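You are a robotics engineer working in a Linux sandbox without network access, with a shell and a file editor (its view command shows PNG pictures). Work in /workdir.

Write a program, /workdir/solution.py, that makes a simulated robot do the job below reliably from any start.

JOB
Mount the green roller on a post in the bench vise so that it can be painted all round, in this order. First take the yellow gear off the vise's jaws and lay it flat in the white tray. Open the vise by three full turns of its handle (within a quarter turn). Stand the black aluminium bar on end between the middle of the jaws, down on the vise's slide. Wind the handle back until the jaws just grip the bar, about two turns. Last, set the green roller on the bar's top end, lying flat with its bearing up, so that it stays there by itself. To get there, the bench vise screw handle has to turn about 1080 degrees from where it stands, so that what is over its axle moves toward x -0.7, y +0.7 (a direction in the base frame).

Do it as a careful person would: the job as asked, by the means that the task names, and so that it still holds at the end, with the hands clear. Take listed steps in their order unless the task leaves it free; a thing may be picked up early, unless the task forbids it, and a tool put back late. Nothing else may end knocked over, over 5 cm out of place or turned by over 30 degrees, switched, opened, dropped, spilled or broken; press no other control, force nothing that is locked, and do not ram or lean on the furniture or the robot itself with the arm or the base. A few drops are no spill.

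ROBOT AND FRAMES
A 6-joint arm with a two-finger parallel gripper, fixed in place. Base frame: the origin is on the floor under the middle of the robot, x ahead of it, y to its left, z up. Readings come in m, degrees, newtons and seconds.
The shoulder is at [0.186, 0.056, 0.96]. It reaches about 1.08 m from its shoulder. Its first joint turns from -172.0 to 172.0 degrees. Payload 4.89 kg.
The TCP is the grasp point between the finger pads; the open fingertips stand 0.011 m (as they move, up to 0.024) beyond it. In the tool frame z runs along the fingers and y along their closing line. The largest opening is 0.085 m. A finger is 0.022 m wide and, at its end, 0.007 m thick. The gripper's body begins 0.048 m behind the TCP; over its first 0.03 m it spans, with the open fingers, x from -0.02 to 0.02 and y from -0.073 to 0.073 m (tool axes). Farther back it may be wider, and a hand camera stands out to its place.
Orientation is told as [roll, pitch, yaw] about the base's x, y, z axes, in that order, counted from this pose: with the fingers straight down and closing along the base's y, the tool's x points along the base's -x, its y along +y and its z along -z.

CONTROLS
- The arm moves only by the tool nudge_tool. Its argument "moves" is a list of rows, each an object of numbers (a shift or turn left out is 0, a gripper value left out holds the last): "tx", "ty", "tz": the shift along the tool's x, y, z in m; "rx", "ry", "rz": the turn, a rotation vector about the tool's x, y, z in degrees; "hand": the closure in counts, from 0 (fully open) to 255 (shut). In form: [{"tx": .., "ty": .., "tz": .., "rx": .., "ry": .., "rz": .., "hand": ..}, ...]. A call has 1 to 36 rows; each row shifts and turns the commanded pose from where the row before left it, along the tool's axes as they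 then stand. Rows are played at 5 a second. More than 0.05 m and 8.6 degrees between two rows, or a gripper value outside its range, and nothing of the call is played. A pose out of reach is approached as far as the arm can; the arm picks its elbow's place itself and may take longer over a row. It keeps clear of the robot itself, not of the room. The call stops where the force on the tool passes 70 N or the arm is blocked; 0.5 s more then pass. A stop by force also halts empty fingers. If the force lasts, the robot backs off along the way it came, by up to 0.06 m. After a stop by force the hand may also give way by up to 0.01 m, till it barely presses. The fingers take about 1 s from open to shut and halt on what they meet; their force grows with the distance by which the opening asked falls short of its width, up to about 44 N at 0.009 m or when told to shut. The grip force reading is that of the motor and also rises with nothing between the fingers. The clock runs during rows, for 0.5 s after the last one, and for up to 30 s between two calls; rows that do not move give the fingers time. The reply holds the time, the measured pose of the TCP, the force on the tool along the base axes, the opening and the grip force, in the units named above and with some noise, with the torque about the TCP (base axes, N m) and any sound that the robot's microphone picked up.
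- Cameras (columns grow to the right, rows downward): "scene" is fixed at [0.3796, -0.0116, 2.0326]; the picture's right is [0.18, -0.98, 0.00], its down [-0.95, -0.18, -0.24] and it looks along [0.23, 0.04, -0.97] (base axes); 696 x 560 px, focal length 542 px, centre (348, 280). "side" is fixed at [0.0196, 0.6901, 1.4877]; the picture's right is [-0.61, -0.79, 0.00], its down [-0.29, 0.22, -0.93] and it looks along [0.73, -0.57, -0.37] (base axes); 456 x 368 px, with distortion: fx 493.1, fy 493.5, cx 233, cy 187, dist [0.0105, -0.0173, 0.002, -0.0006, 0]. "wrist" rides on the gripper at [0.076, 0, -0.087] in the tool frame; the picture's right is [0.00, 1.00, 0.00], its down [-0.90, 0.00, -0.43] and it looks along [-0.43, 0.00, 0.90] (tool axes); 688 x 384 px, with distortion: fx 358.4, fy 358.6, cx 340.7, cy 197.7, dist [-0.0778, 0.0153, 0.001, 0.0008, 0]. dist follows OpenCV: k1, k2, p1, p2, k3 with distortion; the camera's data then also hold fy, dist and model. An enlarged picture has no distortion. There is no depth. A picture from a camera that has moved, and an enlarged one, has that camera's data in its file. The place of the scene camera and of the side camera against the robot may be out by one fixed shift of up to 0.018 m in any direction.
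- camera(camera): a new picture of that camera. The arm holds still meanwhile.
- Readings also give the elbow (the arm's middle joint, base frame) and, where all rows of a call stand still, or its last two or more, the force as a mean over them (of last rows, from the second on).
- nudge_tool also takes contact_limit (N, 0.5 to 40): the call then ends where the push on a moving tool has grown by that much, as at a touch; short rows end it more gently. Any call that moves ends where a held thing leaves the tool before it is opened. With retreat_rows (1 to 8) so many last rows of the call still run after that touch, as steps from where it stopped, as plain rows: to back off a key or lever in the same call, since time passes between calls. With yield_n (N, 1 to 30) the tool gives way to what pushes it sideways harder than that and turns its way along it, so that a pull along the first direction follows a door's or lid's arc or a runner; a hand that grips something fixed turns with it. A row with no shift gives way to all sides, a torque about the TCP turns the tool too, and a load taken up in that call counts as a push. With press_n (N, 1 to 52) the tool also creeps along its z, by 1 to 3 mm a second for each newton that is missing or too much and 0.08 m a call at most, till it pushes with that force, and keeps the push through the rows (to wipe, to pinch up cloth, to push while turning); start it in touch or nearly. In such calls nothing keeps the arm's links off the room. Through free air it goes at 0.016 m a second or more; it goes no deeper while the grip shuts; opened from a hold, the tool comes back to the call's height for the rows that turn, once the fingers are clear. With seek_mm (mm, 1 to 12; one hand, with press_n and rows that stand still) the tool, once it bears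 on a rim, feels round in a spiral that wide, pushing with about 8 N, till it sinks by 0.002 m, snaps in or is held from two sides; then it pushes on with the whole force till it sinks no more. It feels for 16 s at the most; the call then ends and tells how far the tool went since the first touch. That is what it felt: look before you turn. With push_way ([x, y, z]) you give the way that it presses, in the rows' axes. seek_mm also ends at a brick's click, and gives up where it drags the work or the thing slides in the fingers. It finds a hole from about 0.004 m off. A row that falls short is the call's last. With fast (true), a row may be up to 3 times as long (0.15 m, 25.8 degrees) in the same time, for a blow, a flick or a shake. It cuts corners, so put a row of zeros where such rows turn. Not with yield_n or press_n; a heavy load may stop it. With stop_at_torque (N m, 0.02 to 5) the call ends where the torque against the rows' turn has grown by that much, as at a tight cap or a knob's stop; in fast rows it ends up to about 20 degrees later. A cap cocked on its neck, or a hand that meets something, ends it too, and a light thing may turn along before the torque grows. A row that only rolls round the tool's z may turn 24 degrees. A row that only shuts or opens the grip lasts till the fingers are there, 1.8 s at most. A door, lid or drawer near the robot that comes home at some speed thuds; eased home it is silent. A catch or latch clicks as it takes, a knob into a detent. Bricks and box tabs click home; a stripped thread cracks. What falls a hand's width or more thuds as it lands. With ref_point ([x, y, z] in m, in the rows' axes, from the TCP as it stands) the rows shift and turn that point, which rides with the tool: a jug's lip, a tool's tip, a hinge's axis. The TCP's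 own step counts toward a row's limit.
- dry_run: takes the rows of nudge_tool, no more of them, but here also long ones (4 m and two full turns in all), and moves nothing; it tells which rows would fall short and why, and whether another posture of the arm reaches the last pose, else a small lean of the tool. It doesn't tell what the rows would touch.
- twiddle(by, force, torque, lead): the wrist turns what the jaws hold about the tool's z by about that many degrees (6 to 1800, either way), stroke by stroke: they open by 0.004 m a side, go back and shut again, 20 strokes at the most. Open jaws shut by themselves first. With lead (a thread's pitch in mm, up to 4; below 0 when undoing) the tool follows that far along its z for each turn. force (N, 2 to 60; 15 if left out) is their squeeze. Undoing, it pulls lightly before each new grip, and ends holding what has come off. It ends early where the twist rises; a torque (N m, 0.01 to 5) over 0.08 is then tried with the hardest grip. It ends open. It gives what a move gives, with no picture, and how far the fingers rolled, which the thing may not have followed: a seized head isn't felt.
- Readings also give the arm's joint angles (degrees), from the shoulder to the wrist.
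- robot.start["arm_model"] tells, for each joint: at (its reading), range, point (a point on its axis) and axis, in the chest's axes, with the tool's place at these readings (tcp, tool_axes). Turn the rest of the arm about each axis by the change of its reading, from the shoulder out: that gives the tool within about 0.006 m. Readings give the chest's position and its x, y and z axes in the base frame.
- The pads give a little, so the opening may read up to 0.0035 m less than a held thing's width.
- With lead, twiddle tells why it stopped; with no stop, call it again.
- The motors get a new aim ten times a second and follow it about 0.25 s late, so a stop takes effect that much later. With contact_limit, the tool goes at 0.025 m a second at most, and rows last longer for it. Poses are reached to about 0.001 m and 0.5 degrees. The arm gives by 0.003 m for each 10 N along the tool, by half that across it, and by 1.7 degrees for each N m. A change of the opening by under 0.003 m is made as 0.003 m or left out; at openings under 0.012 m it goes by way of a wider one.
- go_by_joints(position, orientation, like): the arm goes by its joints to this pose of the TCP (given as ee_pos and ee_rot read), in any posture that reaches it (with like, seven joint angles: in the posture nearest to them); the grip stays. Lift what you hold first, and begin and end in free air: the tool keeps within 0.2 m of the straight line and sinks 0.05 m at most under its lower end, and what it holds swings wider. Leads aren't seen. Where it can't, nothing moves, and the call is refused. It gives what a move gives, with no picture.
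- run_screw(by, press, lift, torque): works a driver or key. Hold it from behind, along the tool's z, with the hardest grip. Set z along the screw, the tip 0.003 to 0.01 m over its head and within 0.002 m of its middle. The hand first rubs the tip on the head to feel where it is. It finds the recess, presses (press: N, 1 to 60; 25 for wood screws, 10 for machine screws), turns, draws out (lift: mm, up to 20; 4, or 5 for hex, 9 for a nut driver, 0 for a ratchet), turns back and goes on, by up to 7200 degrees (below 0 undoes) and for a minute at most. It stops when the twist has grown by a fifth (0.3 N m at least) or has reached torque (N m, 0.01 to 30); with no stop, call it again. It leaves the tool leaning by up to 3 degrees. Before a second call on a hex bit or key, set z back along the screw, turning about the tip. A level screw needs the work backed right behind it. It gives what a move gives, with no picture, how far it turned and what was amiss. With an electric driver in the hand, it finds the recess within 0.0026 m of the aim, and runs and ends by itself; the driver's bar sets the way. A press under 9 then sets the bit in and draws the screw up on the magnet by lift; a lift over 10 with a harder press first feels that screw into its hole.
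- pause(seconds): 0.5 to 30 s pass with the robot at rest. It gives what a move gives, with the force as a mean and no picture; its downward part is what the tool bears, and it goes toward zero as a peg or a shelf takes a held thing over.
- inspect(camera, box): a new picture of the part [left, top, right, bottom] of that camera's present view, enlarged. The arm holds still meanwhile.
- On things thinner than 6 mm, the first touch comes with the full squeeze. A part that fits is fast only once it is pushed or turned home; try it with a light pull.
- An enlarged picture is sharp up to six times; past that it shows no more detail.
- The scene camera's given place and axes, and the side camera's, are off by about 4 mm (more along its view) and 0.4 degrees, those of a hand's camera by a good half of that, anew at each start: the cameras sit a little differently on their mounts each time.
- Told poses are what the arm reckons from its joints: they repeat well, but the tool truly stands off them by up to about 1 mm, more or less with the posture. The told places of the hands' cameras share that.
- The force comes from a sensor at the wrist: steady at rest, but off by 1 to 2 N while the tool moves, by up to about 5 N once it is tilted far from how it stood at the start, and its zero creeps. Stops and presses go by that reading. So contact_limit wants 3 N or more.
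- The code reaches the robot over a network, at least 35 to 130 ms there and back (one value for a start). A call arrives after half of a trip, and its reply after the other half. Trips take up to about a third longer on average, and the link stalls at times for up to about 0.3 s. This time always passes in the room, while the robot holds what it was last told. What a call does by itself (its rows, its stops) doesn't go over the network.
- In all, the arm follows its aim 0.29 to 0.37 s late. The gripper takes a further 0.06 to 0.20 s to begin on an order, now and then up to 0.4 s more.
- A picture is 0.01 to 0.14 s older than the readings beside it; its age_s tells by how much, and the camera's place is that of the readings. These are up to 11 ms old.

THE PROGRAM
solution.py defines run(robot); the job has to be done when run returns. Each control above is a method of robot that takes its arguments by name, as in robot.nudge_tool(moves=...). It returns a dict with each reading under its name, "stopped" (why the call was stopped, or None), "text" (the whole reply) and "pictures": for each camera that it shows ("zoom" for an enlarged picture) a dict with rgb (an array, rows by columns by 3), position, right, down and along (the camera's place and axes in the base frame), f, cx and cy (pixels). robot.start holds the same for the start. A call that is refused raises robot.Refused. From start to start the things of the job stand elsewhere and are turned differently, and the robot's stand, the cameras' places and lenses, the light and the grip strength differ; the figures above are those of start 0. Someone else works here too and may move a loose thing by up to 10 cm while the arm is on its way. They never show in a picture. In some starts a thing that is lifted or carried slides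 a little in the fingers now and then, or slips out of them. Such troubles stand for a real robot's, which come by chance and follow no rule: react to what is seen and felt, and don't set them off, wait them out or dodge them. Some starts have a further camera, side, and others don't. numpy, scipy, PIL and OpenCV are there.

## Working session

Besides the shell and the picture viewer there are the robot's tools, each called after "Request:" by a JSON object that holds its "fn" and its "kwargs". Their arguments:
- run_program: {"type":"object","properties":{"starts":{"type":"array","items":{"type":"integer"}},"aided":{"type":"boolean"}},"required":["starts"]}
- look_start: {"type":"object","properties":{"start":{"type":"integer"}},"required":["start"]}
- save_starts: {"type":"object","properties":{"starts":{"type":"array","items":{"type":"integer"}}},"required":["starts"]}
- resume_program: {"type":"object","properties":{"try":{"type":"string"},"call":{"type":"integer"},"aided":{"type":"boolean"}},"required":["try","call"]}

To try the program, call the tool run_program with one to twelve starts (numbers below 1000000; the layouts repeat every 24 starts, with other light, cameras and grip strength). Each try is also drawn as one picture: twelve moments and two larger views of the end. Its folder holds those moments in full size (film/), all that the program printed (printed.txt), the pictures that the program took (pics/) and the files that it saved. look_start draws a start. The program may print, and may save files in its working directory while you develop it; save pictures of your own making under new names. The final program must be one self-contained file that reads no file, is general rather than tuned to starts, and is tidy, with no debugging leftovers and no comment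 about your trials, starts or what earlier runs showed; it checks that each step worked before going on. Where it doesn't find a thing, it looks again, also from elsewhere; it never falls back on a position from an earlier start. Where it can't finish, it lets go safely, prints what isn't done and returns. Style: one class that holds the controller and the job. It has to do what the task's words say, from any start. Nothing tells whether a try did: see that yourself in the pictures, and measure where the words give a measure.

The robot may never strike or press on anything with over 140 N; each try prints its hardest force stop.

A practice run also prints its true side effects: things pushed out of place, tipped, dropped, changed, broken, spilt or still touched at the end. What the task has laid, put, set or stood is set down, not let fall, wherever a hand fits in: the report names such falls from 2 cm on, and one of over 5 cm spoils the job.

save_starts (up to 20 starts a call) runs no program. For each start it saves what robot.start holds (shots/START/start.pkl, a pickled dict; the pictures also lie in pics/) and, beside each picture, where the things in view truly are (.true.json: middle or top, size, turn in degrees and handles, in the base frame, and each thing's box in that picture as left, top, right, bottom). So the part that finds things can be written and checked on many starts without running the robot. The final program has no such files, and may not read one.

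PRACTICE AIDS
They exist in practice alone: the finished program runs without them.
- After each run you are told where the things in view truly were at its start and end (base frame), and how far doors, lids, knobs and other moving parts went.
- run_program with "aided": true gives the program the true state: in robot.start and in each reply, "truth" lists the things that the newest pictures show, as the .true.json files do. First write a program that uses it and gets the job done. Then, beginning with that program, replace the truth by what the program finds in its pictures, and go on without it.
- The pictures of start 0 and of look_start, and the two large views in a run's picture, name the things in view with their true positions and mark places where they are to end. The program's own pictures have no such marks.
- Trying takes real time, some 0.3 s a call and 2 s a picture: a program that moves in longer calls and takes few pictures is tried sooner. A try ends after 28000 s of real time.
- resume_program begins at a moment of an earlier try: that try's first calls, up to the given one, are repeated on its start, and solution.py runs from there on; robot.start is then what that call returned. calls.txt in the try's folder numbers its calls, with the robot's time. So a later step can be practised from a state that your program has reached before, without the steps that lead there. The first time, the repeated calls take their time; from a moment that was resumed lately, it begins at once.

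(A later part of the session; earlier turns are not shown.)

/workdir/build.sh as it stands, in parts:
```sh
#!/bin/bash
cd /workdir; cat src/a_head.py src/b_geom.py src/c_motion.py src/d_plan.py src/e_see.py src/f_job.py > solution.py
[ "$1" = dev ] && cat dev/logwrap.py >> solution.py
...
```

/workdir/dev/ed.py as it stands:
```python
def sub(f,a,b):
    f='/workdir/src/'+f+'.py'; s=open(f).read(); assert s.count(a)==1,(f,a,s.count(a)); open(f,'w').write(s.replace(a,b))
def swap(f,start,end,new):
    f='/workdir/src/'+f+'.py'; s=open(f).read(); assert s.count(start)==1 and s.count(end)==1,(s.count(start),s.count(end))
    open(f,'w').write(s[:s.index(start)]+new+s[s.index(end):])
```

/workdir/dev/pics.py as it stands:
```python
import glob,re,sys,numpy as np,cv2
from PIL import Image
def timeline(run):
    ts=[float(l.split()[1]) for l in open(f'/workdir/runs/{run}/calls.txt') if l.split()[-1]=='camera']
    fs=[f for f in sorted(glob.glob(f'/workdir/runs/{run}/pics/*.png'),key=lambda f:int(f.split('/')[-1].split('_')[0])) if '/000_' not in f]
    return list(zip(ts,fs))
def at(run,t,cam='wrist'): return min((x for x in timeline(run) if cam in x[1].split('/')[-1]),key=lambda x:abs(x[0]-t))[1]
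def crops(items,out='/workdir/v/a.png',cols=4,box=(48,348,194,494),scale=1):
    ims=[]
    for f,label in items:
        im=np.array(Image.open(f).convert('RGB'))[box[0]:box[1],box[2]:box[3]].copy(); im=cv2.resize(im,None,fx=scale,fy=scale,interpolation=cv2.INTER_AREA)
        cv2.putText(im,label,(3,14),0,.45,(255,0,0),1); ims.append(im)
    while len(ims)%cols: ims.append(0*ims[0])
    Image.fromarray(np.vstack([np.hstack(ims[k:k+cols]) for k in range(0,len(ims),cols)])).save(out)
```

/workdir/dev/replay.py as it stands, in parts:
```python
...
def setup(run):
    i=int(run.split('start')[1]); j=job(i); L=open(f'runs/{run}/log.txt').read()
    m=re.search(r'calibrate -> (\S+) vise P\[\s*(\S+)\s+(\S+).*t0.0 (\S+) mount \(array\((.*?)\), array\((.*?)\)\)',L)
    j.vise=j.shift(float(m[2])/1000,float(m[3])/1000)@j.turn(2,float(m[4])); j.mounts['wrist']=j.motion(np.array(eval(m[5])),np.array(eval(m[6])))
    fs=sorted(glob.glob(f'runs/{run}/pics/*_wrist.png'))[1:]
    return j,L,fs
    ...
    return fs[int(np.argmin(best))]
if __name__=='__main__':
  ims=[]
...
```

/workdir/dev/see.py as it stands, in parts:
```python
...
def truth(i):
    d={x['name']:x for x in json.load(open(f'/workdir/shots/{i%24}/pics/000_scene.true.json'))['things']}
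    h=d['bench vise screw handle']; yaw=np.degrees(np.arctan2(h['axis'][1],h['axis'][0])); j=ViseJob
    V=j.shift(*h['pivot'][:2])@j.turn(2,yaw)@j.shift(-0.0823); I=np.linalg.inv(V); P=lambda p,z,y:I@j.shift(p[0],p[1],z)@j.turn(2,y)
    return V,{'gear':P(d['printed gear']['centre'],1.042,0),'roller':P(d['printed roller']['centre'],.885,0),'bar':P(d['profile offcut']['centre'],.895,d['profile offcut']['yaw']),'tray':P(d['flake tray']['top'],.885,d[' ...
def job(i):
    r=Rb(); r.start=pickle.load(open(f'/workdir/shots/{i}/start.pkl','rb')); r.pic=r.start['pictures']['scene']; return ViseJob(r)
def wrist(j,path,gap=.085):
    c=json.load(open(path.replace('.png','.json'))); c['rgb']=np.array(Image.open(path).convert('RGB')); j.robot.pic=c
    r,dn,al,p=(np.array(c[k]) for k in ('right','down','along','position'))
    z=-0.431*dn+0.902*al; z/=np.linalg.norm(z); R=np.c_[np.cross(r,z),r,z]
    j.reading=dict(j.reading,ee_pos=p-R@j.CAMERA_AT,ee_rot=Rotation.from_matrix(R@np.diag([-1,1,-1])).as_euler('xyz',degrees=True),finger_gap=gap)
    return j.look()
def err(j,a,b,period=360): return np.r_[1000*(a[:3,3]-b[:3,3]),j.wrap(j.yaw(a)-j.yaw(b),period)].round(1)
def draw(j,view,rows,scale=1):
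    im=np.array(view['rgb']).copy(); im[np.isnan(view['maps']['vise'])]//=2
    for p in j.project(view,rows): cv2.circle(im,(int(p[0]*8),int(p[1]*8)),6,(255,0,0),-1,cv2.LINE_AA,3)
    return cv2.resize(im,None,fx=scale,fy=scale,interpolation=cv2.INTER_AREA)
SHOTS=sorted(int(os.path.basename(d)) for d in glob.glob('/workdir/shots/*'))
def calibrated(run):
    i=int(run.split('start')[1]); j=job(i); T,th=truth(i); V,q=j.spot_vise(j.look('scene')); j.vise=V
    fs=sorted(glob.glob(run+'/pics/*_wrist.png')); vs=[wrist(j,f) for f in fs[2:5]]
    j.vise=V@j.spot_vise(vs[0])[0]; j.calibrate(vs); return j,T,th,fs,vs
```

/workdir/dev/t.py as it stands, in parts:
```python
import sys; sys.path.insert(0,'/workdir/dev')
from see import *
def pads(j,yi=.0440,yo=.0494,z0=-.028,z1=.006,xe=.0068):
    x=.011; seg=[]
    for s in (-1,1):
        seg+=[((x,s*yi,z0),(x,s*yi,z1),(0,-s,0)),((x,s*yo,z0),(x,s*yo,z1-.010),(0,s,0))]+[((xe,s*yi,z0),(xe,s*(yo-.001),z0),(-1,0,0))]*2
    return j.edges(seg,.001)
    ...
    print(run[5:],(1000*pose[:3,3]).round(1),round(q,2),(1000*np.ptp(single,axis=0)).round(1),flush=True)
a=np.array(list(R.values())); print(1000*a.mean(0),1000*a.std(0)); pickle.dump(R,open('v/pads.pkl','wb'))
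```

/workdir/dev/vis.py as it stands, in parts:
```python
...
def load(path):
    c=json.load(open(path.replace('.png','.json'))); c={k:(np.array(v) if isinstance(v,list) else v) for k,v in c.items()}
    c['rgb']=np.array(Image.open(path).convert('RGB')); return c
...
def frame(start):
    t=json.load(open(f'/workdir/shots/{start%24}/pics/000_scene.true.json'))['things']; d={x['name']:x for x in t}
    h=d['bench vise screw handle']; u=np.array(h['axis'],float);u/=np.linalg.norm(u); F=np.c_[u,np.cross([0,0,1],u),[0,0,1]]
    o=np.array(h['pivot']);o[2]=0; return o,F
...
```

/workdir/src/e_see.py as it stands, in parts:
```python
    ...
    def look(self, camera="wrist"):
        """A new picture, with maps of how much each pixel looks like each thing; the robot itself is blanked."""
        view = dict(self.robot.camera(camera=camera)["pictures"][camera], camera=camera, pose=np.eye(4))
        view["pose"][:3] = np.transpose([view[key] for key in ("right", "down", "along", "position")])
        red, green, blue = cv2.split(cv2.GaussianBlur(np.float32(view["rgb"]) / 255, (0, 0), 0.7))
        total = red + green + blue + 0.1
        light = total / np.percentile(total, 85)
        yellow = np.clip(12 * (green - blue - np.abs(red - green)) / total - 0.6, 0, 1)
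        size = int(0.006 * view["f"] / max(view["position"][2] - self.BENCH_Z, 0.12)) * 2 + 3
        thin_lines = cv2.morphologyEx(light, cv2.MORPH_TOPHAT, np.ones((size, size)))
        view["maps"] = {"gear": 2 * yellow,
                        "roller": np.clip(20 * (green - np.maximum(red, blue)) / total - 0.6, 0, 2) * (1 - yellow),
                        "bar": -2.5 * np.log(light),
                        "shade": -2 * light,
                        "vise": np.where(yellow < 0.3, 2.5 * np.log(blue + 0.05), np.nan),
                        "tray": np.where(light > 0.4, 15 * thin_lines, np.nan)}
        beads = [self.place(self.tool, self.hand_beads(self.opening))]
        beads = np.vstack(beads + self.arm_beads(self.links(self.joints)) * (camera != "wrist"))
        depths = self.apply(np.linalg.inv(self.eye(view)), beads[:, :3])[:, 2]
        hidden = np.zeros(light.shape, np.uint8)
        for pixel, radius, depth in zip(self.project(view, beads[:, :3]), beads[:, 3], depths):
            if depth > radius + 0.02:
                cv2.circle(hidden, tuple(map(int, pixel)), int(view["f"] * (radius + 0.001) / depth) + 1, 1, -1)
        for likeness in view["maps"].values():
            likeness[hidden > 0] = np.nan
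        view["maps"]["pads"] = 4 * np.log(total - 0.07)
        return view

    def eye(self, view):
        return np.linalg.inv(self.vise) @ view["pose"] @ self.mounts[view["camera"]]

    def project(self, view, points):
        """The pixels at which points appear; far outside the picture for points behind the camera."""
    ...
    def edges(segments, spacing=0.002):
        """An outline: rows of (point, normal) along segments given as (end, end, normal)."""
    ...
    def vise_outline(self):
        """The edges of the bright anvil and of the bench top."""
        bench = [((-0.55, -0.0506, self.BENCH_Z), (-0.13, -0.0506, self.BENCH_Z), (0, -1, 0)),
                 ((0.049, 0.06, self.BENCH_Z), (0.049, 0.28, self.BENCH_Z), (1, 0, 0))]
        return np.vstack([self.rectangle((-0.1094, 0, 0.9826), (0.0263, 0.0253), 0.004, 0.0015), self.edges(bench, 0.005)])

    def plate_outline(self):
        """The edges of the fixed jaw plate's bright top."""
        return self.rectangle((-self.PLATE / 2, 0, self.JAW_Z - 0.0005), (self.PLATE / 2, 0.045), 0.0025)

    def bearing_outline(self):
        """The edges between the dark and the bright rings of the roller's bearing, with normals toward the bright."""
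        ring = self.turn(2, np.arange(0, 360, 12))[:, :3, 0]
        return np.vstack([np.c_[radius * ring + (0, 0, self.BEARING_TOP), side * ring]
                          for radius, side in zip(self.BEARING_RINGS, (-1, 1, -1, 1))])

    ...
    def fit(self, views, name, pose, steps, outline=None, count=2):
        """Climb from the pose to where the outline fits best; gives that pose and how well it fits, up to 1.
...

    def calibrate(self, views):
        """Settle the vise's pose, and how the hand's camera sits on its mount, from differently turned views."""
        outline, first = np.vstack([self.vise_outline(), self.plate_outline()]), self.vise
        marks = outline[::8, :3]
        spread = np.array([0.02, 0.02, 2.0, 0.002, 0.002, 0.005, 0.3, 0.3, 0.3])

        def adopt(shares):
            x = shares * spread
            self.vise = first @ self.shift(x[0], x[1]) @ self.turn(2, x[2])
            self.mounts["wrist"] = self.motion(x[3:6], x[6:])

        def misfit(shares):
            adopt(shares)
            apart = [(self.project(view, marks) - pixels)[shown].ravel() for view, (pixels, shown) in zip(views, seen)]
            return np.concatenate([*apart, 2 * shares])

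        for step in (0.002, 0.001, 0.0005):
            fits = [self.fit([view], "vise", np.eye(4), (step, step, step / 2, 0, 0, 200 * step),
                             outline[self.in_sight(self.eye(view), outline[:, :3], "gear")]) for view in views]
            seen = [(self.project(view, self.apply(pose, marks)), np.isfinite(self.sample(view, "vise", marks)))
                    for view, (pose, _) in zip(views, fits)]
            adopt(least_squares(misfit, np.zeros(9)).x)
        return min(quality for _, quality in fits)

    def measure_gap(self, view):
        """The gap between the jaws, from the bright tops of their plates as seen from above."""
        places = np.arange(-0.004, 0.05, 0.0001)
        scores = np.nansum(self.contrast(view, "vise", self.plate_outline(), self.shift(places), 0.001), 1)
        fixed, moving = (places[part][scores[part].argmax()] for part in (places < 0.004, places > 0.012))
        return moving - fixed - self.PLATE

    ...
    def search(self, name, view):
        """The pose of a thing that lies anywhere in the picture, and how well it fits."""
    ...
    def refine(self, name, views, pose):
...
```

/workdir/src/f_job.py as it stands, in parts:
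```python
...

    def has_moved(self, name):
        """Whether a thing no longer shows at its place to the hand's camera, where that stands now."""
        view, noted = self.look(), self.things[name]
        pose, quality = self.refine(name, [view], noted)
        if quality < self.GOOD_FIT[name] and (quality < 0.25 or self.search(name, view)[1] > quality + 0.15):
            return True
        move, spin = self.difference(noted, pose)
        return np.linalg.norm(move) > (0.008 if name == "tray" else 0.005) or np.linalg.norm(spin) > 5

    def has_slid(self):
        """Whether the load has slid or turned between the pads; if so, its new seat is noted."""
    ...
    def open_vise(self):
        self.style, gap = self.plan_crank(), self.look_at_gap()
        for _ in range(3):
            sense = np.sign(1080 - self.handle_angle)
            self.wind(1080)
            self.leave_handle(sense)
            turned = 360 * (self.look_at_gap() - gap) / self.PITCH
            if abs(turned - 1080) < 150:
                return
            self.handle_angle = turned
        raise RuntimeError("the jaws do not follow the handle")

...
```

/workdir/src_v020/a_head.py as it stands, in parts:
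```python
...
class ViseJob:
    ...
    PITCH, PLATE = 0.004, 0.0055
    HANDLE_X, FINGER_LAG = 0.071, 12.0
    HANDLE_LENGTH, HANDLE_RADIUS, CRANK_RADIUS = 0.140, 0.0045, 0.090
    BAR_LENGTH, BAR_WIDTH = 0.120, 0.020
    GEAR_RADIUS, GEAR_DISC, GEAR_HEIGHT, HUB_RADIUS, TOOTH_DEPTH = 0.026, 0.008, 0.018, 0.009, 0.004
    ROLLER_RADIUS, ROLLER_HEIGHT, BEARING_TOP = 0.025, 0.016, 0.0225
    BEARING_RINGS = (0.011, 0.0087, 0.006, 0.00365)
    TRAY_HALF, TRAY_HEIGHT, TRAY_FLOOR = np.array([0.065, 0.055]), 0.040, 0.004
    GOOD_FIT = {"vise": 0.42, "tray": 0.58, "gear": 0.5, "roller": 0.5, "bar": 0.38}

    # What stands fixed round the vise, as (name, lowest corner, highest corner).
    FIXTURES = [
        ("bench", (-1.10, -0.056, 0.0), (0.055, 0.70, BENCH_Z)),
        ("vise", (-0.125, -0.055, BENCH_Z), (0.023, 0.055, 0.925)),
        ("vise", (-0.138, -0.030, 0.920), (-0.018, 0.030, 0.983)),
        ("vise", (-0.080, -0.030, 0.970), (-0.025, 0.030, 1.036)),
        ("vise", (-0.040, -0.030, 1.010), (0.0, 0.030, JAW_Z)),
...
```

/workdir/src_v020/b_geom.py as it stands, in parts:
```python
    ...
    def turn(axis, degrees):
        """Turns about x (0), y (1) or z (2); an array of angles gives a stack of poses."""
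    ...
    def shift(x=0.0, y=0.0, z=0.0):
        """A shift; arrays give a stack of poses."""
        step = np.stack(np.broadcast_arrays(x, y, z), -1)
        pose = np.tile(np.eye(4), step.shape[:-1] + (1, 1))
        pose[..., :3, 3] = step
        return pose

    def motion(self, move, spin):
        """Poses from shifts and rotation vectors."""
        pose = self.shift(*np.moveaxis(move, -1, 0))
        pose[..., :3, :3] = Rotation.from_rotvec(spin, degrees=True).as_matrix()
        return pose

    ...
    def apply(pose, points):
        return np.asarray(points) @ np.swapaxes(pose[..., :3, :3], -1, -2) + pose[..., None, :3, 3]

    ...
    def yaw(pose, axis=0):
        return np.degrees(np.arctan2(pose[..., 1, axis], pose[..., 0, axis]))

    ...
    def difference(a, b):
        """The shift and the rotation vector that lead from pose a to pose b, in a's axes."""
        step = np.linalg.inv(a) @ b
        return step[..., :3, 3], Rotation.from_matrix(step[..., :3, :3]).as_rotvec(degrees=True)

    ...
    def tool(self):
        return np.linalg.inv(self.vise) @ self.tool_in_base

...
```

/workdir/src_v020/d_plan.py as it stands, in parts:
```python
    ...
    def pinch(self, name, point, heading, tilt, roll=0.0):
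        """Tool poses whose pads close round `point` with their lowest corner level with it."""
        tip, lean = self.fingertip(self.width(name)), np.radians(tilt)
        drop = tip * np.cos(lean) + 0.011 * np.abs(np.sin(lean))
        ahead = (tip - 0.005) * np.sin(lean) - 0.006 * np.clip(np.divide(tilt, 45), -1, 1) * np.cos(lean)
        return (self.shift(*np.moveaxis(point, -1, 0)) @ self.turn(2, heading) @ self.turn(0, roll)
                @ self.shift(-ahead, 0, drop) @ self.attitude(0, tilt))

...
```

```bash
cd /workdir && cat > dev/t2.py <<'E'
import sys; sys.path.insert(0,'/workdir/dev')
from see import *
import inspect,textwrap
s=open('src/e_see.py').read(); s=s[s.index('    def calibrate'):s.index('    def measure_gap')]
exec(textwrap.dedent(s).replace('[0.02, 0.02, 2.0, 0.002, 0.002, 0.005,','[0.0002, 0.0002, 0.05, 0.004, 0.004, 0.008,'))
R=pickle.load(open('v/pads.pkl','rb')); D=[]; done=set()
for run,p in R.items():
    i=int(run.split('start')[1])
    if i in done: continue
    done.add(i); j=job(i%24); V,th=truth(i); j.vise=V
    vs=[wrist(j,f) for f in sorted(glob.glob(run+'/pics/*_wrist.png'))[1:4]]
    cam=np.linalg.inv(j.tool_in_base)@vs[-1]['pose']
    j.mounts['wrist']=np.linalg.inv(cam)@j.shift(*-(p-(0,0,.0027)))@cam
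    first=j.mounts['wrist']
    calibrate(j,vs); calibrate(j,vs) 
    # where the calibrated camera puts the pads that the told camera sees at p
    true=j.apply(cam@j.mounts['wrist']@np.linalg.inv(cam),[p+(.011,0,-.012)])[0]-(.011,0,-.012)
    D.append(true); print(run[5:],(1000*p).round(1),(1000*true).round(1),j.difference(np.eye(4),j.mounts['wrist'])[1].round(2),flush=True)
print(1000*np.mean(D,0),1000*np.std(D,0))
E
time python3 dev/t2.py
```

```text
015_start1 [ 0.4 -2.   3.9] [-1.2 -0.5  3.2] [ 0.25  0.29 -0.18]
015_start2 [ 0.1 -0.4  3.1] [-0.2  0.4  2.6] [ 0.03  0.11 -0.43]
015_start3 [-0.  -2.5 -1.2] [ 0.4 -0.7  2.4] [-0.09  0.47 -0.26]
015_start4 [-1.8  1.   2.4] [0.2 0.7 2.4] [ 0.01 -0.01 -0.21]
015_start5 [ 0.2 -2.3  7. ] [-1.6  0.2  1.5] [ 0.2  -0.01 -0.09]
015_start6 [-1.1  1.2  1.2] [-0.5 -0.5  2.2] [ 0.2   0.17 -0.47]
015_start7 [-2.4 -1.1  6.3] [-0.2 -0.2  1.7] [ 0.05  0.05 -0.38]
015_start8 [0.  1.9 4.5] [ 1.9 -0.6  1.6] [-0.16  0.19 -0.14]
016_start10 [ 0.9  1.  -0.3] [-1.1 -0.1  2.7] [ 0.26 -0.06 -0.17]
016_start9 [-0.2 -1.4  4. ] [-0.   0.2  2.2] [ 0.    0.12 -0.06]
017_start11 [-0.4  1.6  1.8] [0.4 0.4 3.1] [ 0.02  0.15 -0.42]
017_start12 [-4.5 -0.6  6.6] [-0.8 -0.8  2.1] [ 0.19  0.13 -0.32]
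017_start13 [ 2.3 -0.8 -2.5] [-2.8 -0.3  2. ] [ 0.22 -0.07  0.06]
017_start14 [-1.8  2.1  2.9] [-1.5  1.2  3.3] [ 0.44 -0.17  0.2 ]
017_start15 [-1.9  0.7  2.2] [-0.8 -0.5  2.5] [ 0.09  0.37 -0.13]
017_start16 [ 2.  -1.1 -3. ] [-0.2 -0.7  1.6] [ 0.32  0.01 -0.23]
018_start17 [-1.5 -4.   5.2] [-3.3  0.1  2.4] [0.22 0.05 0.18]
018_start18 [3.2 0.5 0.9] [-1.4 -1.9  1.9] [ 0.11  0.53 -0.  ]
018_start19 [-1.6  3.6  5.3] [0.3 0.7 2.1] [-0.01  0.01 -0.17]
018_start20 [ 1.3 -0.2  1.9] [-0.9 -2.7  3.8] [-0.13  0.45  0.15]
018_start21 [-0.8 -0.6  8.2] [-1.8  0.1  2.6] [ 0.23 -0.08 -0.32]
018_start22 [ 0.3 -0.4  1.5] [ 0.8 -0.   1.1] [-0.16  0.1  -0.14]
018_start23 [ 4.   0.  -2.1] [ 0.4 -0.4  1.7] [ 0.25  0.15 -0.06]
027_start100 [ 2.3  2.1 -2.2] [0.4 0.2 2.7] [-0.17 -0.04 -0.16]
027_start101 [-3.9  2.7  4.1] [-2.7 -1.6  3.3] [0.13 0.31 0.02]
027_start102 [1.5 1.3 0.1] [-1.2 -0.6  0.8] [ 0.04 -0.03 -0.23]
027_start96 [-0.3  1.1  3.7] [-1.9 -1.   3.7] [ 0.39 -0.07  0.02]
027_start97 [-1.6 -2.2  2.4] [-0.  -0.4  0.7] [ 0.15  0.17 -0.24]
027_start98 [-1.9  0.   3.1] [-0.7  0.2  2.5] [-0.08 -0.02 -0.19]
027_start99 [-3.4 -2.   5.3] [ 0.  -0.3  1.7] [-0.04  0.03  0.15]
[-0.6657 -0.32    2.2695] [1.1285 0.7783 0.7641]
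real	3m1.405s
user	2m58.349s
sys	0m1.908s
```

```bash
cd /workdir && python3 - <<'E'
import sys; sys.path.insert(0,'dev')
from ed import *
sub('e_see','''    def bearing_outline(self):''','''    def pad_outline(self):
        """The edges of the grey sides of the open fingers, in the tool frame."""
        side, heel, inner, outer = 0.0106, -0.0256, 0.0440, 0.0494
        return self.edges([segment for s in (-1, 1) for segment in (
            ((side, s * inner, heel), (side, s * inner, 0.008), (0, -s, 0)),
            ((side, s * outer, heel), (side, s * outer, -0.002), (0, s, 0)),
            ((side - 0.0042, s * inner, heel), (side - 0.0042, s * (outer - 0.001), heel), (-1, 0, 0)))], 0.001)

    def bearing_outline(self):''')
swap('e_see','    def calibrate(self, views):','        def misfit(shares):','''    def locate_camera(self, views):
        """Shift the hand's camera so that the open fingers show where they are; whether they were made out."""
        eye = self.tool_in_base @ views[0]["mount"]
        views = [dict(view, pose=eye) for view in views]
        seen, quality = self.fit(views, "pads", self.tool, (0.001, 0.001, 0.0015, 0, 0, 0), self.pad_outline(), 6)
        if quality > self.GOOD_FIT["pads"]:
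            self.mounts["wrist"] = np.linalg.inv(eye) @ self.tool_in_base @ np.linalg.inv(self.vise @ seen) @ eye
        return quality > self.GOOD_FIT["pads"]

    def calibrate(self, views):
        """Settle the vise's pose, and how the hand's camera sits on its mount, from differently turned views."""
        play = 0.0002 if self.locate_camera(views) else 0.002
        spread = np.array([0.02, 0.02, 2.0, play, play, 2 * play, 0.3, 0.3, 0.3])
        outline, first, mount = np.vstack([self.vise_outline(), self.plate_outline()]), self.vise, self.mounts["wrist"]
        marks, pivot = outline[::8, :3], self.shift(*np.linalg.inv(views[0]["mount"])[:3, 3])

        def adopt(shares):
            x = shares * spread
            self.vise = first @ self.shift(x[0], x[1]) @ self.turn(2, x[2])
            self.mounts["wrist"] = mount @ pivot @ self.motion(x[3:6], x[6:]) @ np.linalg.inv(pivot)

''')
sub('e_see','''        red, green, blue = cv2''','''        view["mount"] = np.linalg.inv(self.tool_in_base) @ view["pose"]
        red, green, blue = cv2''')
sub('e_see','for step in (0.002, 0.001, 0.0005):','for step in (0.003, 0.001, 0.0005):')
sub('a_head','"bar": 0.38}','"bar": 0.38, "pads": 0.8}')
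E
cat > dev/t2.py <<'E'
import sys; sys.path.insert(0,'/workdir/dev')
from replay import *
runs=sorted(glob.glob('runs/01[5678]_*')+glob.glob('runs/027_*')); out={}; E=[]
for run in runs[int(sys.argv[1])::2]:
    i=int(run.split('start')[1]); j=job(i%24); V,th=truth(i)
    m=re.search(r'calibrate -> (\S+) vise P\[\s*(\S+)\s+(\S+).*t0.0 (\S+) mount',open(run+'/log.txt').read())
    j.vise=old=j.shift(float(m[2])/1000,float(m[3])/1000)@j.turn(2,float(m[4]))
    vs=[wrist(j,f) for f in sorted(glob.glob(run+'/pics/*_wrist.png'))[1:4]]
    q=j.calibrate(vs); out[run[5:]]=(j.vise,j.mounts['wrist'])
    e=lambda P: np.r_[1000*j.difference(V,P)[0][:2],j.difference(V,P)[1][2]]
    E.append(np.r_[e(old),e(j.vise)]); print(run[5:],e(old).round(1),e(j.vise).round(1),round(q,2),j.difference(np.eye(4),j.mounts['wrist'])[1].round(2),flush=True)
print(np.mean(E,0),np.std(E,0)); pickle.dump(out,open(f'v/cal{sys.argv[1]}.pkl','wb'))
E
(OMP_NUM_THREADS=1 python3 dev/t2.py 0 > v/o0.txt & OMP_NUM_THREADS=1 python3 dev/t2.py 1 > v/o1.txt; wait); cat v/o0.txt v/o1.txt
```

```text
015_start1 [-1.1 -0.4 -0.2] [-1.3 -0.7 -0.4] 0.44 [0.15 0.2  0.01]
015_start3 [-0.4  0.7 -0.3] [-0.4  0.6 -0.3] 0.49 [0.06 0.31 0.02]
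015_start5 [ 0.9  1.  -0.2] [ 0.6  0.8 -0.2] 0.53 [-0.13  0.02  0.01]
015_start7 [ 0.  -0.1 -0.4] [ 0.1 -0.2 -0.5] 0.48 [ 0.   -0.06 -0.01]
016_start1 [-0.9 -0.2 -0.1] [-0.9 -0.4 -0.2] 0.46 [0.16 0.18 0.  ]
016_start3 [-0.3  1.1 -0.1] [-0.2  0.8 -0.2] 0.49 [0.04 0.28 0.07]
016_start5 [ 0.8  1.2 -0.1] [ 0.8  0.9 -0.2] 0.52 [-0.13  0.01  0.03]
017_start11 [ 0.6 -0.8 -0.5] [ 0.5 -0.8 -0.5] 0.51 [ 0.25  0.16 -0.  ]
017_start13 [-0.1 -1.7 -0.3] [-0.  -1.7 -0.3] 0.42 [-0.28  0.   -0.02]
017_start15 [-0.3 -1.3 -0.2] [-0.2 -1.6 -0.3] 0.52 [0.01 0.23 0.04]
018_start17 [-0.1 -2.4 -0.2] [-0.1 -0.3 -0.1] 0.53 [-0.37  0.12  0.01]
018_start19 [ 1.  -1.  -0.3] [ 1.  -1.3 -0.3] 0.57 [ 0.11  0.15 -0.  ]
018_start21 [-0.2  0.  -0.4] [-0.2 -0.1 -0.4] 0.54 [-0.07 -0.13 -0.02]
018_start23 [ 0.5 -0.6 -0.2] [ 0.4 -0.5 -0.2] 0.46 [0.34 0.04 0.08]
027_start101 [-1.2 -0.2 -0. ] [-1.2 -0.4 -0.1] 0.48 [-0.22 -0.04 -0.01]
027_start17 [-0.2 -2.8 -0.3] [-0.2 -0.5 -0.1] 0.54 [-0.33  0.18  0.02]
027_start97 [ 0.3  0.4 -0.3] [ 0.3  0.2 -0.4] 0.51 [0.04 0.02 0.04]
027_start99 [ 0.7 -0.1  0.1] [ 0.6 -0.2  0. ] 0.48 [-0.02 -0.    0.1 ]
[-0.005  -0.4025 -0.2211 -0.0194 -0.3024 -0.2498] [0.6456 1.1029 0.1484 0.6296 0.7568 0.1502]
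015_start2 [ 1.  -0.6 -0.5] [ 0.9 -0.6 -0.5] 0.58 [0.1  0.15 0.01]
015_start4 [-0.8 -0.6 -0.2] [-0.8 -0.6 -0.3] 0.54 [0.15 0.11 0.04]
015_start6 [ 0.9 -1.9 -0.8] [ 0.9 -1.8 -0.7] 0.54 [ 0.19  0.01 -0.01]
015_start8 [ 1.6  0.6 -0.3] [ 1.6  0.5 -0.4] 0.51 [0.15 0.06 0.05]
016_start10 [-0.5 -1.3 -0.3] [-0.5 -1.3 -0.2] 0.54 [ 0.14 -0.09 -0.03]
016_start4 [-0.6 -1.  -0.4] [-0.6 -0.5 -0.3] 0.53 [0.14 0.08 0.1 ]
016_start9 [-0.1 -1.3 -0.2] [-0.3 -1.1 -0.1] 0.57 [0.07 0.16 0.02]
017_start12 [ 0.4 -0.1 -0.4] [ 0.4 -0.5 -0.4] 0.54 [ 0.06 -0.09 -0.02]
017_start14 [-0.1 -0.4  0.2] [-0.3 -0.3  0.1] 0.47 [0.28 0.12 0.01]
017_start16 [-0.  -0.9 -0.3] [-0.1 -1.  -0.3] 0.5 [ 0.3  -0.19 -0.06]
018_start18 [-0.5 -1.7 -0.3] [-0.6 -1.4 -0.2] 0.44 [-0.09  0.15 -0.01]
018_start20 [-0.7 -2.6 -0.1] [-0.9 -2.7 -0.2] 0.5 [ 0.15 -0.25  0.13]
018_start22 [-0.1 -0.4 -0.1] [ 0.  -0.5 -0.2] 0.45 [-0.04  0.1   0.03]
027_start100 [-0.8 -0.8 -0.4] [-0.8 -0.7 -0.4] 0.59 [ 0.02 -0.03  0.16]
027_start102 [ 0.3 -1.4 -0.3] [ 0.6 -1.2 -0.2] 0.54 [-0.3  -0.15 -0.02]
027_start96 [ 0.1  0.5 -0. ] [0.  0.5 0. ] 0.46 [ 0.23 -0.29 -0.07]
027_start98 [ 0.5 -0.5 -0.2] [ 0.5 -0.3 -0.2] 0.6 [-0.13 -0.01 -0.  ]
[ 0.0382 -0.8514 -0.2618  0.0037 -0.7961 -0.2549] [0.6612 0.8005 0.1975 0.6823 0.7532 0.1746]
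```

```bash
cd /workdir && cat > dev/inhand.py <<'E'
import sys; sys.path.insert(0,'/workdir/dev')
from replay import *
from pics import *
CAL={**pickle.load(open('v/cal0.pkl','rb')),**pickle.load(open('v/cal1.pkl','rb'))}
def cases():
    for run,(V,M) in sorted(CAL.items()):
        L=open(f'runs/{run}/log.txt').read().split('\n'); grip=None
        for l in L:
            m=re.search(r'take (\w+) -> .*grip \[(.*?)\].*gap (\S+)',l)
            if m: grip=np.array(m[2].split(),float)/1000 if m[1]=='roller' else None; gap=float(m[3]); first=True
            m=re.search(r'\[(\d+)\] has_slid -> (\w+)',l)
            if m and grip is not None and first:
                first=False; j=job(int(run.split('start')[1])%24); j.vise=V; j.mounts['wrist']=M
                gs=[j.pinch('roller',np.array([0,0,.002]),0.,t) for t in (-46,-41,-35,-28,-20,-10,0,10,20,28,35,41,46,51,56,61)]
                gs=[np.linalg.inv(g)@j.turn(2,j.yaw(g,1)-90) for g in gs]; g=min(gs,key=lambda g:np.linalg.norm(g[:3,3]-grip))
                v=wrist(j,at(run,float(m[1])),gap); j.held=('roller',g)
                yield run,m[2],j,v
if __name__=='__main__':
    ims=[]
    for run,old,j,v in cases():
        g=j.held[1]; seen=j.tool@g
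        q0=j.fit([v],'shade',seen,(.0003,.0003,.0003,0,0,0),j.bearing_outline(),2)
        r=j.has_slid(); d=j.difference(g,j.held[1])
        print(run,old,r,(1000*g[:3,3]).round(1),(1000*d[0]).round(1),d[1].round(1),'near',round(q0[1],2),(1000*j.difference(seen,q0[0])[0]).round(1))
        o=np.vstack([j.outline('roller',v,seen)[::2],j.bearing_outline()[:30]]); im=draw(j,v,j.apply(seen,o[:,:3]))[180:384,245:435].copy()
        cv2.putText(im,run[:3]+' '+run[9:],(3,14),0,.45,(255,255,0),1); ims.append(im)
    while len(ims)%8: ims.append(0*ims[0])
    Image.fromarray(np.vstack([np.hstack(ims[k:k+8]) for k in range(0,len(ims),8)])).save('v/a.png')
E
python3 dev/inhand.py
```

```text
015_start2 False False [-2.8 -0.  23.7] [-0.  0.  0.] [-0.  0.  0.] near 0.59 [ 1.  -0.   0.8]
015_start5 True False [ 5.9  0.  24.2] [ 0. -0.  0.] [ 0. -0. -0.] near 0.73 [-0.6 -0.   0.6]
015_start6 False False [-2.8 -0.  23.7] [-0.  0.  0.] [-0.  0.  0.] near 0.64 [0.8 0.  1. ]
015_start7 False False [ 2.8  0.  23.7] [0. 0. 0.] [ 0. -0.  0.] near 0.73 [-0.4  0.  -0.2]
015_start8 False False [-5.9 -0.  24.2] [-0.  0.  0.] [-0.  0. -0.] near 0.72 [-0.3 -0.2 -0.4]
016_start1 True True [ 5.9  0.  24.2] [ 1.4  0.  -3.3] [ 0.  -1.7 -0. ] near 0.03 [ 1.   1.  -0.2]
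016_start10 False False [-8.3 -0.  23.9] [-0.  0.  0.] [-0.  0. -0.] near 0.61 [ 0.6 -0.2  0.2]
016_start3 False False [-2.8 -0.  23.7] [-0.  0.  0.] [-0.  0.  0.] near 0.37 [-0.4 -0.  -0.8]
016_start4 False False [-2.8 -0.  23.7] [-0.  0.  0.] [-0.  0.  0.] near 0.53 [-1.   0.  -0.2]
016_start5 True True [ 5.9  0.  24.2] [ 0.8  0.  -6.1] [-0. -1. -0.] near 0.04 [-0.2 -0.8  0.1]
016_start9 False False [ 0.   0.  22.2] [0. 0. 0.] [0. 0. 0.] near 0.81 [-0.8  0.2  0.2]
017_start11 False False [-8.3 -0.  23.9] [-0.  0.  0.] [-0.  0. -0.] near 0.64 [-0.3 -0.   0.1]
017_start12 False False [-2.8 -0.  23.7] [-0.  0.  0.] [-0.  0.  0.] near 0.84 [0.4 0.  0.8]
017_start13 False False [ 2.8  0.  23.7] [0. 0. 0.] [ 0. -0.  0.] near 0.72 [0.6 0.  0.3]
017_start14 False False [ 2.8  0.  23.7] [0. 0. 0.] [ 0. -0.  0.] near 0.64 [-1.  -0.2 -0.6]
017_start15 False False [ 2.8  0.  23.7] [0. 0. 0.] [ 0. -0.  0.] near 0.59 [ 0.2  0.  -0.8]
017_start16 False False [ 2.8  0.  23.7] [0. 0. 0.] [ 0. -0.  0.] near 0.67 [ 0.3 -0.   0.6]
018_start18 False False [ 5.9  0.  24.2] [ 0. -0.  0.] [ 0. -0. -0.] near 0.57 [-0.4  0.2 -1. ]
018_start20 False False [-5.9 -0.  24.2] [-0.  0.  0.] [-0.  0. -0.] near 0.36 [-0.8 -0.   0.4]
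018_start21 False False [ 2.8  0.  23.7] [0. 0. 0.] [ 0. -0.  0.] near 0.65 [ 0.2  0.  -0.5]
018_start22 False False [ 2.8  0.  23.7] [0. 0. 0.] [ 0. -0.  0.] near 0.75 [-0.4 -0.2  0.2]
018_start23 False False [ 5.9  0.  24.2] [ 0. -0.  0.] [ 0. -0. -0.] near 0.47 [-1.  -0.2 -1. ]
027_start100 False False [-2.8 -0.  23.7] [-0.  0.  0.] [-0.  0.  0.] near 0.58 [-0.4  0.   0.4]
027_start101 False False [ 5.9  0.  24.2] [ 0. -0.  0.] [ 0. -0. -0.] near 0.46 [ 0.4 -0.   0.8]
027_start102 False False [-2.8 -0.  23.7] [-0.  0.  0.] [-0.  0.  0.] near 0.45 [-0.4  0.  -0.7]
027_start17 True False [-5.9 -0.  24.2] [-0.  0.  0.] [-0.  0. -0.] near 0.18 [-1.  -0.2 -1. ]
027_start17 True False [-2.8 -0.  23.7] [-0.  0.  0.] [-0.  0.  0.] near 0.47 [-0.2  0.  -0.4]
027_start96 False False [ 2.8  0.  23.7] [0. 0. 0.] [ 0. -0.  0.] near 0.64 [-0.   0.  -0.3]
027_start97 True True [ 5.9  0.  24.2] [ 0.6  0.  -6.6] [ 0.  -1.2  0. ] near 0.05 [-0.4 -0.8 -0.8]
027_start99 False False [-8.3 -0.  23.9] [-0.  0.  0.] [-0.  0. -0.] near 0.54 [-0.3 -0.   0.1]
```

View /workdir/v/a.png

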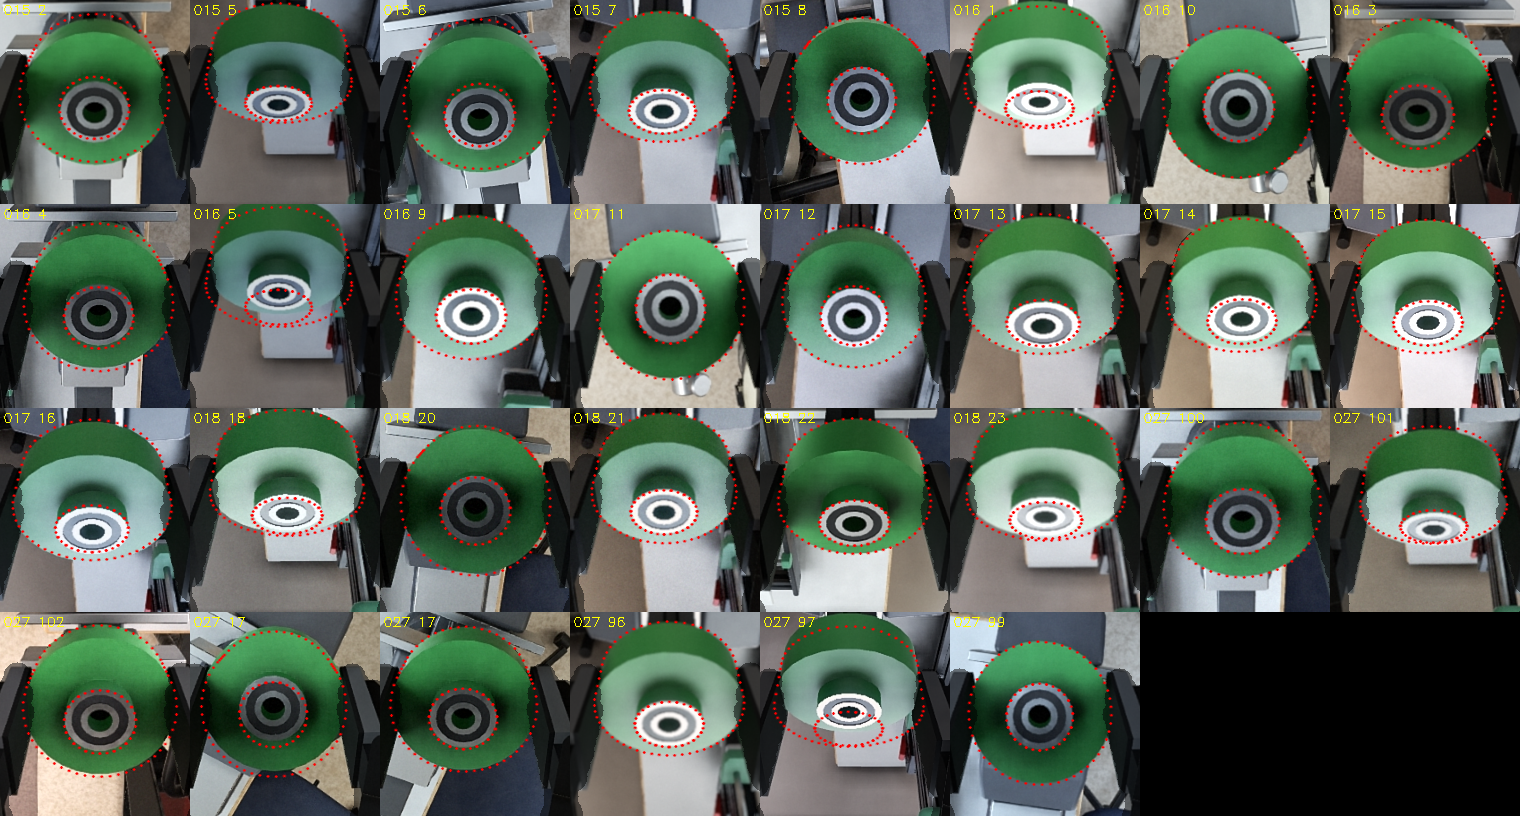

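```bash
cd /workdir && cat > dev/traybench.py <<'E'
import sys; sys.path.insert(0,'/workdir/dev')
from replay import *
from pics import *
CAL={**pickle.load(open('v/cal0.pkl','rb')),**pickle.load(open('v/cal1.pkl','rb'))}
part=int(sys.argv[1]); what=sys.argv[2]; pos=[]; neg=[]; mv=[]
if 'w' in what:
  for run,(V,M) in sorted(CAL.items())[part::2]:
    i=int(run.split('start')[1]); j=job(i%24); T,th=truth(i); j.vise=V; j.mounts['wrist']=M; true=np.linalg.inv(V)@T@th['tray']
    L=open(f'runs/{run}/log.txt').read(); n=0
    if 'has_moved tray -> True' in L: L=L[:L.index('has_moved tray -> True')]
    L=L[:L.index('plan_crank')] if 'plan_crank' in L else L
    for m in re.finditer(r'\[(\d+)\] (look_at .*? (tray|gear) .*wrist|has_moved tray)',L):
        v=wrist(j,at(run,float(m[1])),.018 if 'has_moved' in m[2] else .085); j.things={}
        if 'has_moved' in m[2]:
            p,q=j.refine('tray',[v],true); mv.append((round(q,2),run,m[1],np.abs(err(j,p,true,180)).max())); continue
        px=j.project(v,true[None,:3,3])[0]; inview=100<px[0]<590 and 40<px[1]<340
        if not inview: n+=1
        if not inview and n>2 and i!=98: continue
        p,q=j.search('tray',v)
        if p is None: continue
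        e=err(j,p,true,180)
        if np.abs(e).max()<7: pos.append((round(q,2),run,m[1]))
        else:
            neg.append((round(q,2),run,m[1],inview))
  print('pos',sorted(pos)[:8],np.median([p[0] for p in pos]),len(pos)); print('neg',sorted(neg)[::-1][:6],len(neg),'missed',[n for n in neg if n[3]]); print('held',sorted(mv)[:5],max(m[3] for m in mv))
if 's' in what:
  pos=[]; neg=[]
  for i in SHOTS[part::2]:
    j=job(i); T,th=truth(i); j.vise=T; v=j.look('scene'); j.vise=T@j.fit([v],'vise',np.eye(4),(.004,.004,0,0,0,.5),j.vise_outline(),4)[0]
    p,q=j.search('tray',v); e=err(j,p,th['tray'],180) if p is not None else [99]
    (pos if np.abs(e[:2]).max()<20 else neg).append((round(q,2),i))
  print('scene pos',sorted(pos)[:6],np.median([p[0] for p in pos]),'neg',neg)
E
cat > dev/both.sh <<'E'
#!/bin/bash
cd /workdir; export OMP_NUM_THREADS=1 OPENBLAS_NUM_THREADS=1; s=$1; shift
python3 $s 0 "$@" > v/o0.txt 2>&1 & python3 $s 1 "$@" > v/o1.txt 2>&1; wait; cat v/o0.txt v/o1.txt
E
chmod +x dev/both.sh; time dev/both.sh dev/traybench.py ws
```

```text
pos [(np.float64(0.26), '018_start19', '54'), (np.float64(0.26), '018_start19', '54'), (np.float64(0.84), '016_start3', '27'), (np.float64(0.85), '015_start1', '27'), (np.float64(0.91), '016_start1', '26'), (np.float64(0.91), '017_start11', '30'), (np.float64(0.91), '018_start21', '64'), (np.float64(0.92), '016_start3', '73')] 0.97 29
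neg [(np.float64(0.94), '016_start5', '68', np.True_), (np.float64(0.93), '018_start21', '28', np.True_), (np.float64(0.93), '015_start5', '83', np.True_), (np.float64(0.87), '018_start23', '71', np.True_), (np.float64(0.63), '027_start17', '61', np.True_), (np.float64(0.4), '018_start19', '18', np.False_)] 41 missed [(np.float64(0.93), '015_start5', '83', np.True_), (np.float64(0.94), '016_start5', '68', np.True_), (np.float64(0.93), '018_start21', '28', np.True_), (np.float64(0.87), '018_start23', '71', np.True_), (np.float64(0.63), '027_start17', '61', np.True_)]
held [(0.5, '016_start1', '53', np.float64(1.1)), (0.6, '016_start3', '55', np.float64(2.3)), (0.64, '027_start99', '56', np.float64(5.5)), (0.73, '027_start97', '53', np.float64(0.5)), (0.77, '018_start23', '55', np.float64(2.1))] 5.5
scene pos [(np.float64(0.39), 26), (np.float64(0.49), 43), (np.float64(0.58), 30), (np.float64(0.64), 28), (np.float64(0.66), 4), (np.float64(0.67), 1003)] 0.78 neg []
pos [(np.float64(0.46), '027_start98', '50'), (np.float64(0.52), '027_start98', '68'), (np.float64(0.54), '027_start98', '85'), (np.float64(0.59), '015_start2', '70'), (np.float64(0.77), '027_start98', '82'), (np.float64(0.84), '015_start2', '30'), (np.float64(0.85), '027_start102', '29'), (np.float64(0.91), '017_start16', '29')] 0.96 32
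neg [(np.float64(0.91), '018_start22', '72', np.True_), (np.float64(0.64), '017_start16', '85', np.True_), (np.float64(0.62), '027_start102', '67', np.True_), (np.float64(0.59), '016_start4', '63', np.True_), (np.float64(0.57), '015_start6', '69', np.True_), (np.float64(0.49), '027_start98', '31', np.True_)] 45 missed [(np.float64(0.57), '015_start6', '69', np.True_), (np.float64(0.59), '016_start4', '63', np.True_), (np.float64(0.64), '017_start16', '85', np.True_), (np.float64(0.91), '018_start22', '72', np.True_), (np.float64(0.62), '027_start102', '67', np.True_), (np.float64(0.49), '027_start98', '31', np.True_)]
held [(0.57, '018_start20', '94', np.float64(1.8)), (0.68, '017_start16', '68', np.float64(0.6)), (0.76, '018_start22', '56', np.float64(1.7)), (0.8, '017_start12', '62', np.float64(0.5)), (0.82, '017_start14', '61', np.float64(1.9))] 3.5
scene pos [(np.float64(0.46), 11), (np.float64(0.55), 67), (np.float64(0.59), 33), (np.float64(0.62), 9), (np.float64(0.62), 1010), (np.float64(0.66), 21)] 0.795 neg []
real	3m9.093s
user	4m52.484s
sys	1m2.474s
```

```bash
cd /workdir && sed -i 's/neg.append((round(q,2),run,m\[1\],inview))/neg.append((round(q,2),run,m[1],bool(inview),e[[0,1,3]].tolist()))/; s/round(q,2)/float(round(q,2))/g' dev/traybench.py && cp src/e_see.py /tmp/e_see0.py && python3 - <<'E'
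import sys; sys.path.insert(0,'dev')
from ed import *
sub('e_see','''        view["maps"] = {''','''        thin_lines += 0.5 * cv2.morphologyEx(np.minimum(light, 1.2), cv2.MORPH_GRADIENT, np.ones((3, 3)))
        view["maps"] = {''')
E
time dev/both.sh dev/traybench.py ws
```

```text
pos [(0.43, '018_start19', '54'), (0.43, '018_start19', '54'), (0.95, '018_start21', '64'), (0.97, '016_start3', '27'), (0.97, '017_start13', '28'), (0.97, '018_start23', '71'), (0.98, '018_start21', '28'), (0.98, '018_start23', '27')] 0.99 32
neg [(0.94, '016_start5', '68', True, [1.2, -9.1, 0.2]), (0.94, '015_start5', '83', True, [0.9, -8.9, 0.3]), (0.51, '027_start97', '9', False, [325.4, -55.5, 19.4]), (0.5, '018_start21', '15', False, [319.8, 16.6, 13.8]), (0.49, '027_start99', '9', False, [603.7, 112.2, -80.7]), (0.45, '027_start99', '14', False, [249.1, 6.7, 8.4])] 38 missed [(0.94, '015_start5', '83', True, [0.9, -8.9, 0.3]), (0.94, '016_start5', '68', True, [1.2, -9.1, 0.2])]
held [(0.58, '016_start3', '55', np.float64(2.2)), (0.58, '027_start99', '56', np.float64(0.9)), (0.69, '018_start23', '55', np.float64(1.2)), (0.79, '016_start1', '53', np.float64(1.1)), (0.92, '016_start5', '52', np.float64(1.8))] 2.2
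scene pos [(0.67, 43), (0.72, 26), (0.75, 4), (0.76, 28), (0.8, 30), (0.8, 1003)] 0.865 neg []
pos [(0.6, '015_start2', '70'), (0.91, '027_start98', '85'), (0.95, '027_start98', '68'), (0.95, '027_start98', '82'), (0.96, '017_start16', '29'), (0.96, '027_start98', '31'), (0.97, '016_start9', '73'), (0.98, '015_start2', '30')] 0.99 34
neg [(0.9, '018_start22', '72', True, [0.2, -9.2, 0.3]), (0.69, '016_start4', '63', True, [-7.4, 7.8, 89.7]), (0.6, '027_start102', '67', True, [7.9, -11.5, -89.9]), (0.58, '015_start6', '69', True, [-5.8, 12.0, 89.4]), (0.56, '027_start102', '10', False, [371.4, -15.8, -68.6]), (0.55, '027_start96', '15', False, [585.2, 110.7, 3.3])] 43 missed [(0.58, '015_start6', '69', True, [-5.8, 12.0, 89.4]), (0.69, '016_start4', '63', True, [-7.4, 7.8, 89.7]), (0.9, '018_start22', '72', True, [0.2, -9.2, 0.3]), (0.6, '027_start102', '67', True, [7.9, -11.5, -89.9])]
held [(0.63, '018_start20', '94', np.float64(1.7)), (0.69, '017_start16', '68', np.float64(0.3)), (0.78, '017_start12', '62', np.float64(0.4)), (0.79, '018_start22', '56', np.float64(0.7)), (0.81, '017_start14', '61', np.float64(1.4))] 3.5
scene pos [(0.75, 33), (0.78, 67), (0.79, 1010), (0.81, 19), (0.81, 21), (0.83, 29)] 0.89 neg [(0.51, 11)]
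real	2m54.745s
user	4m38.621s
sys	0m54.802s
```

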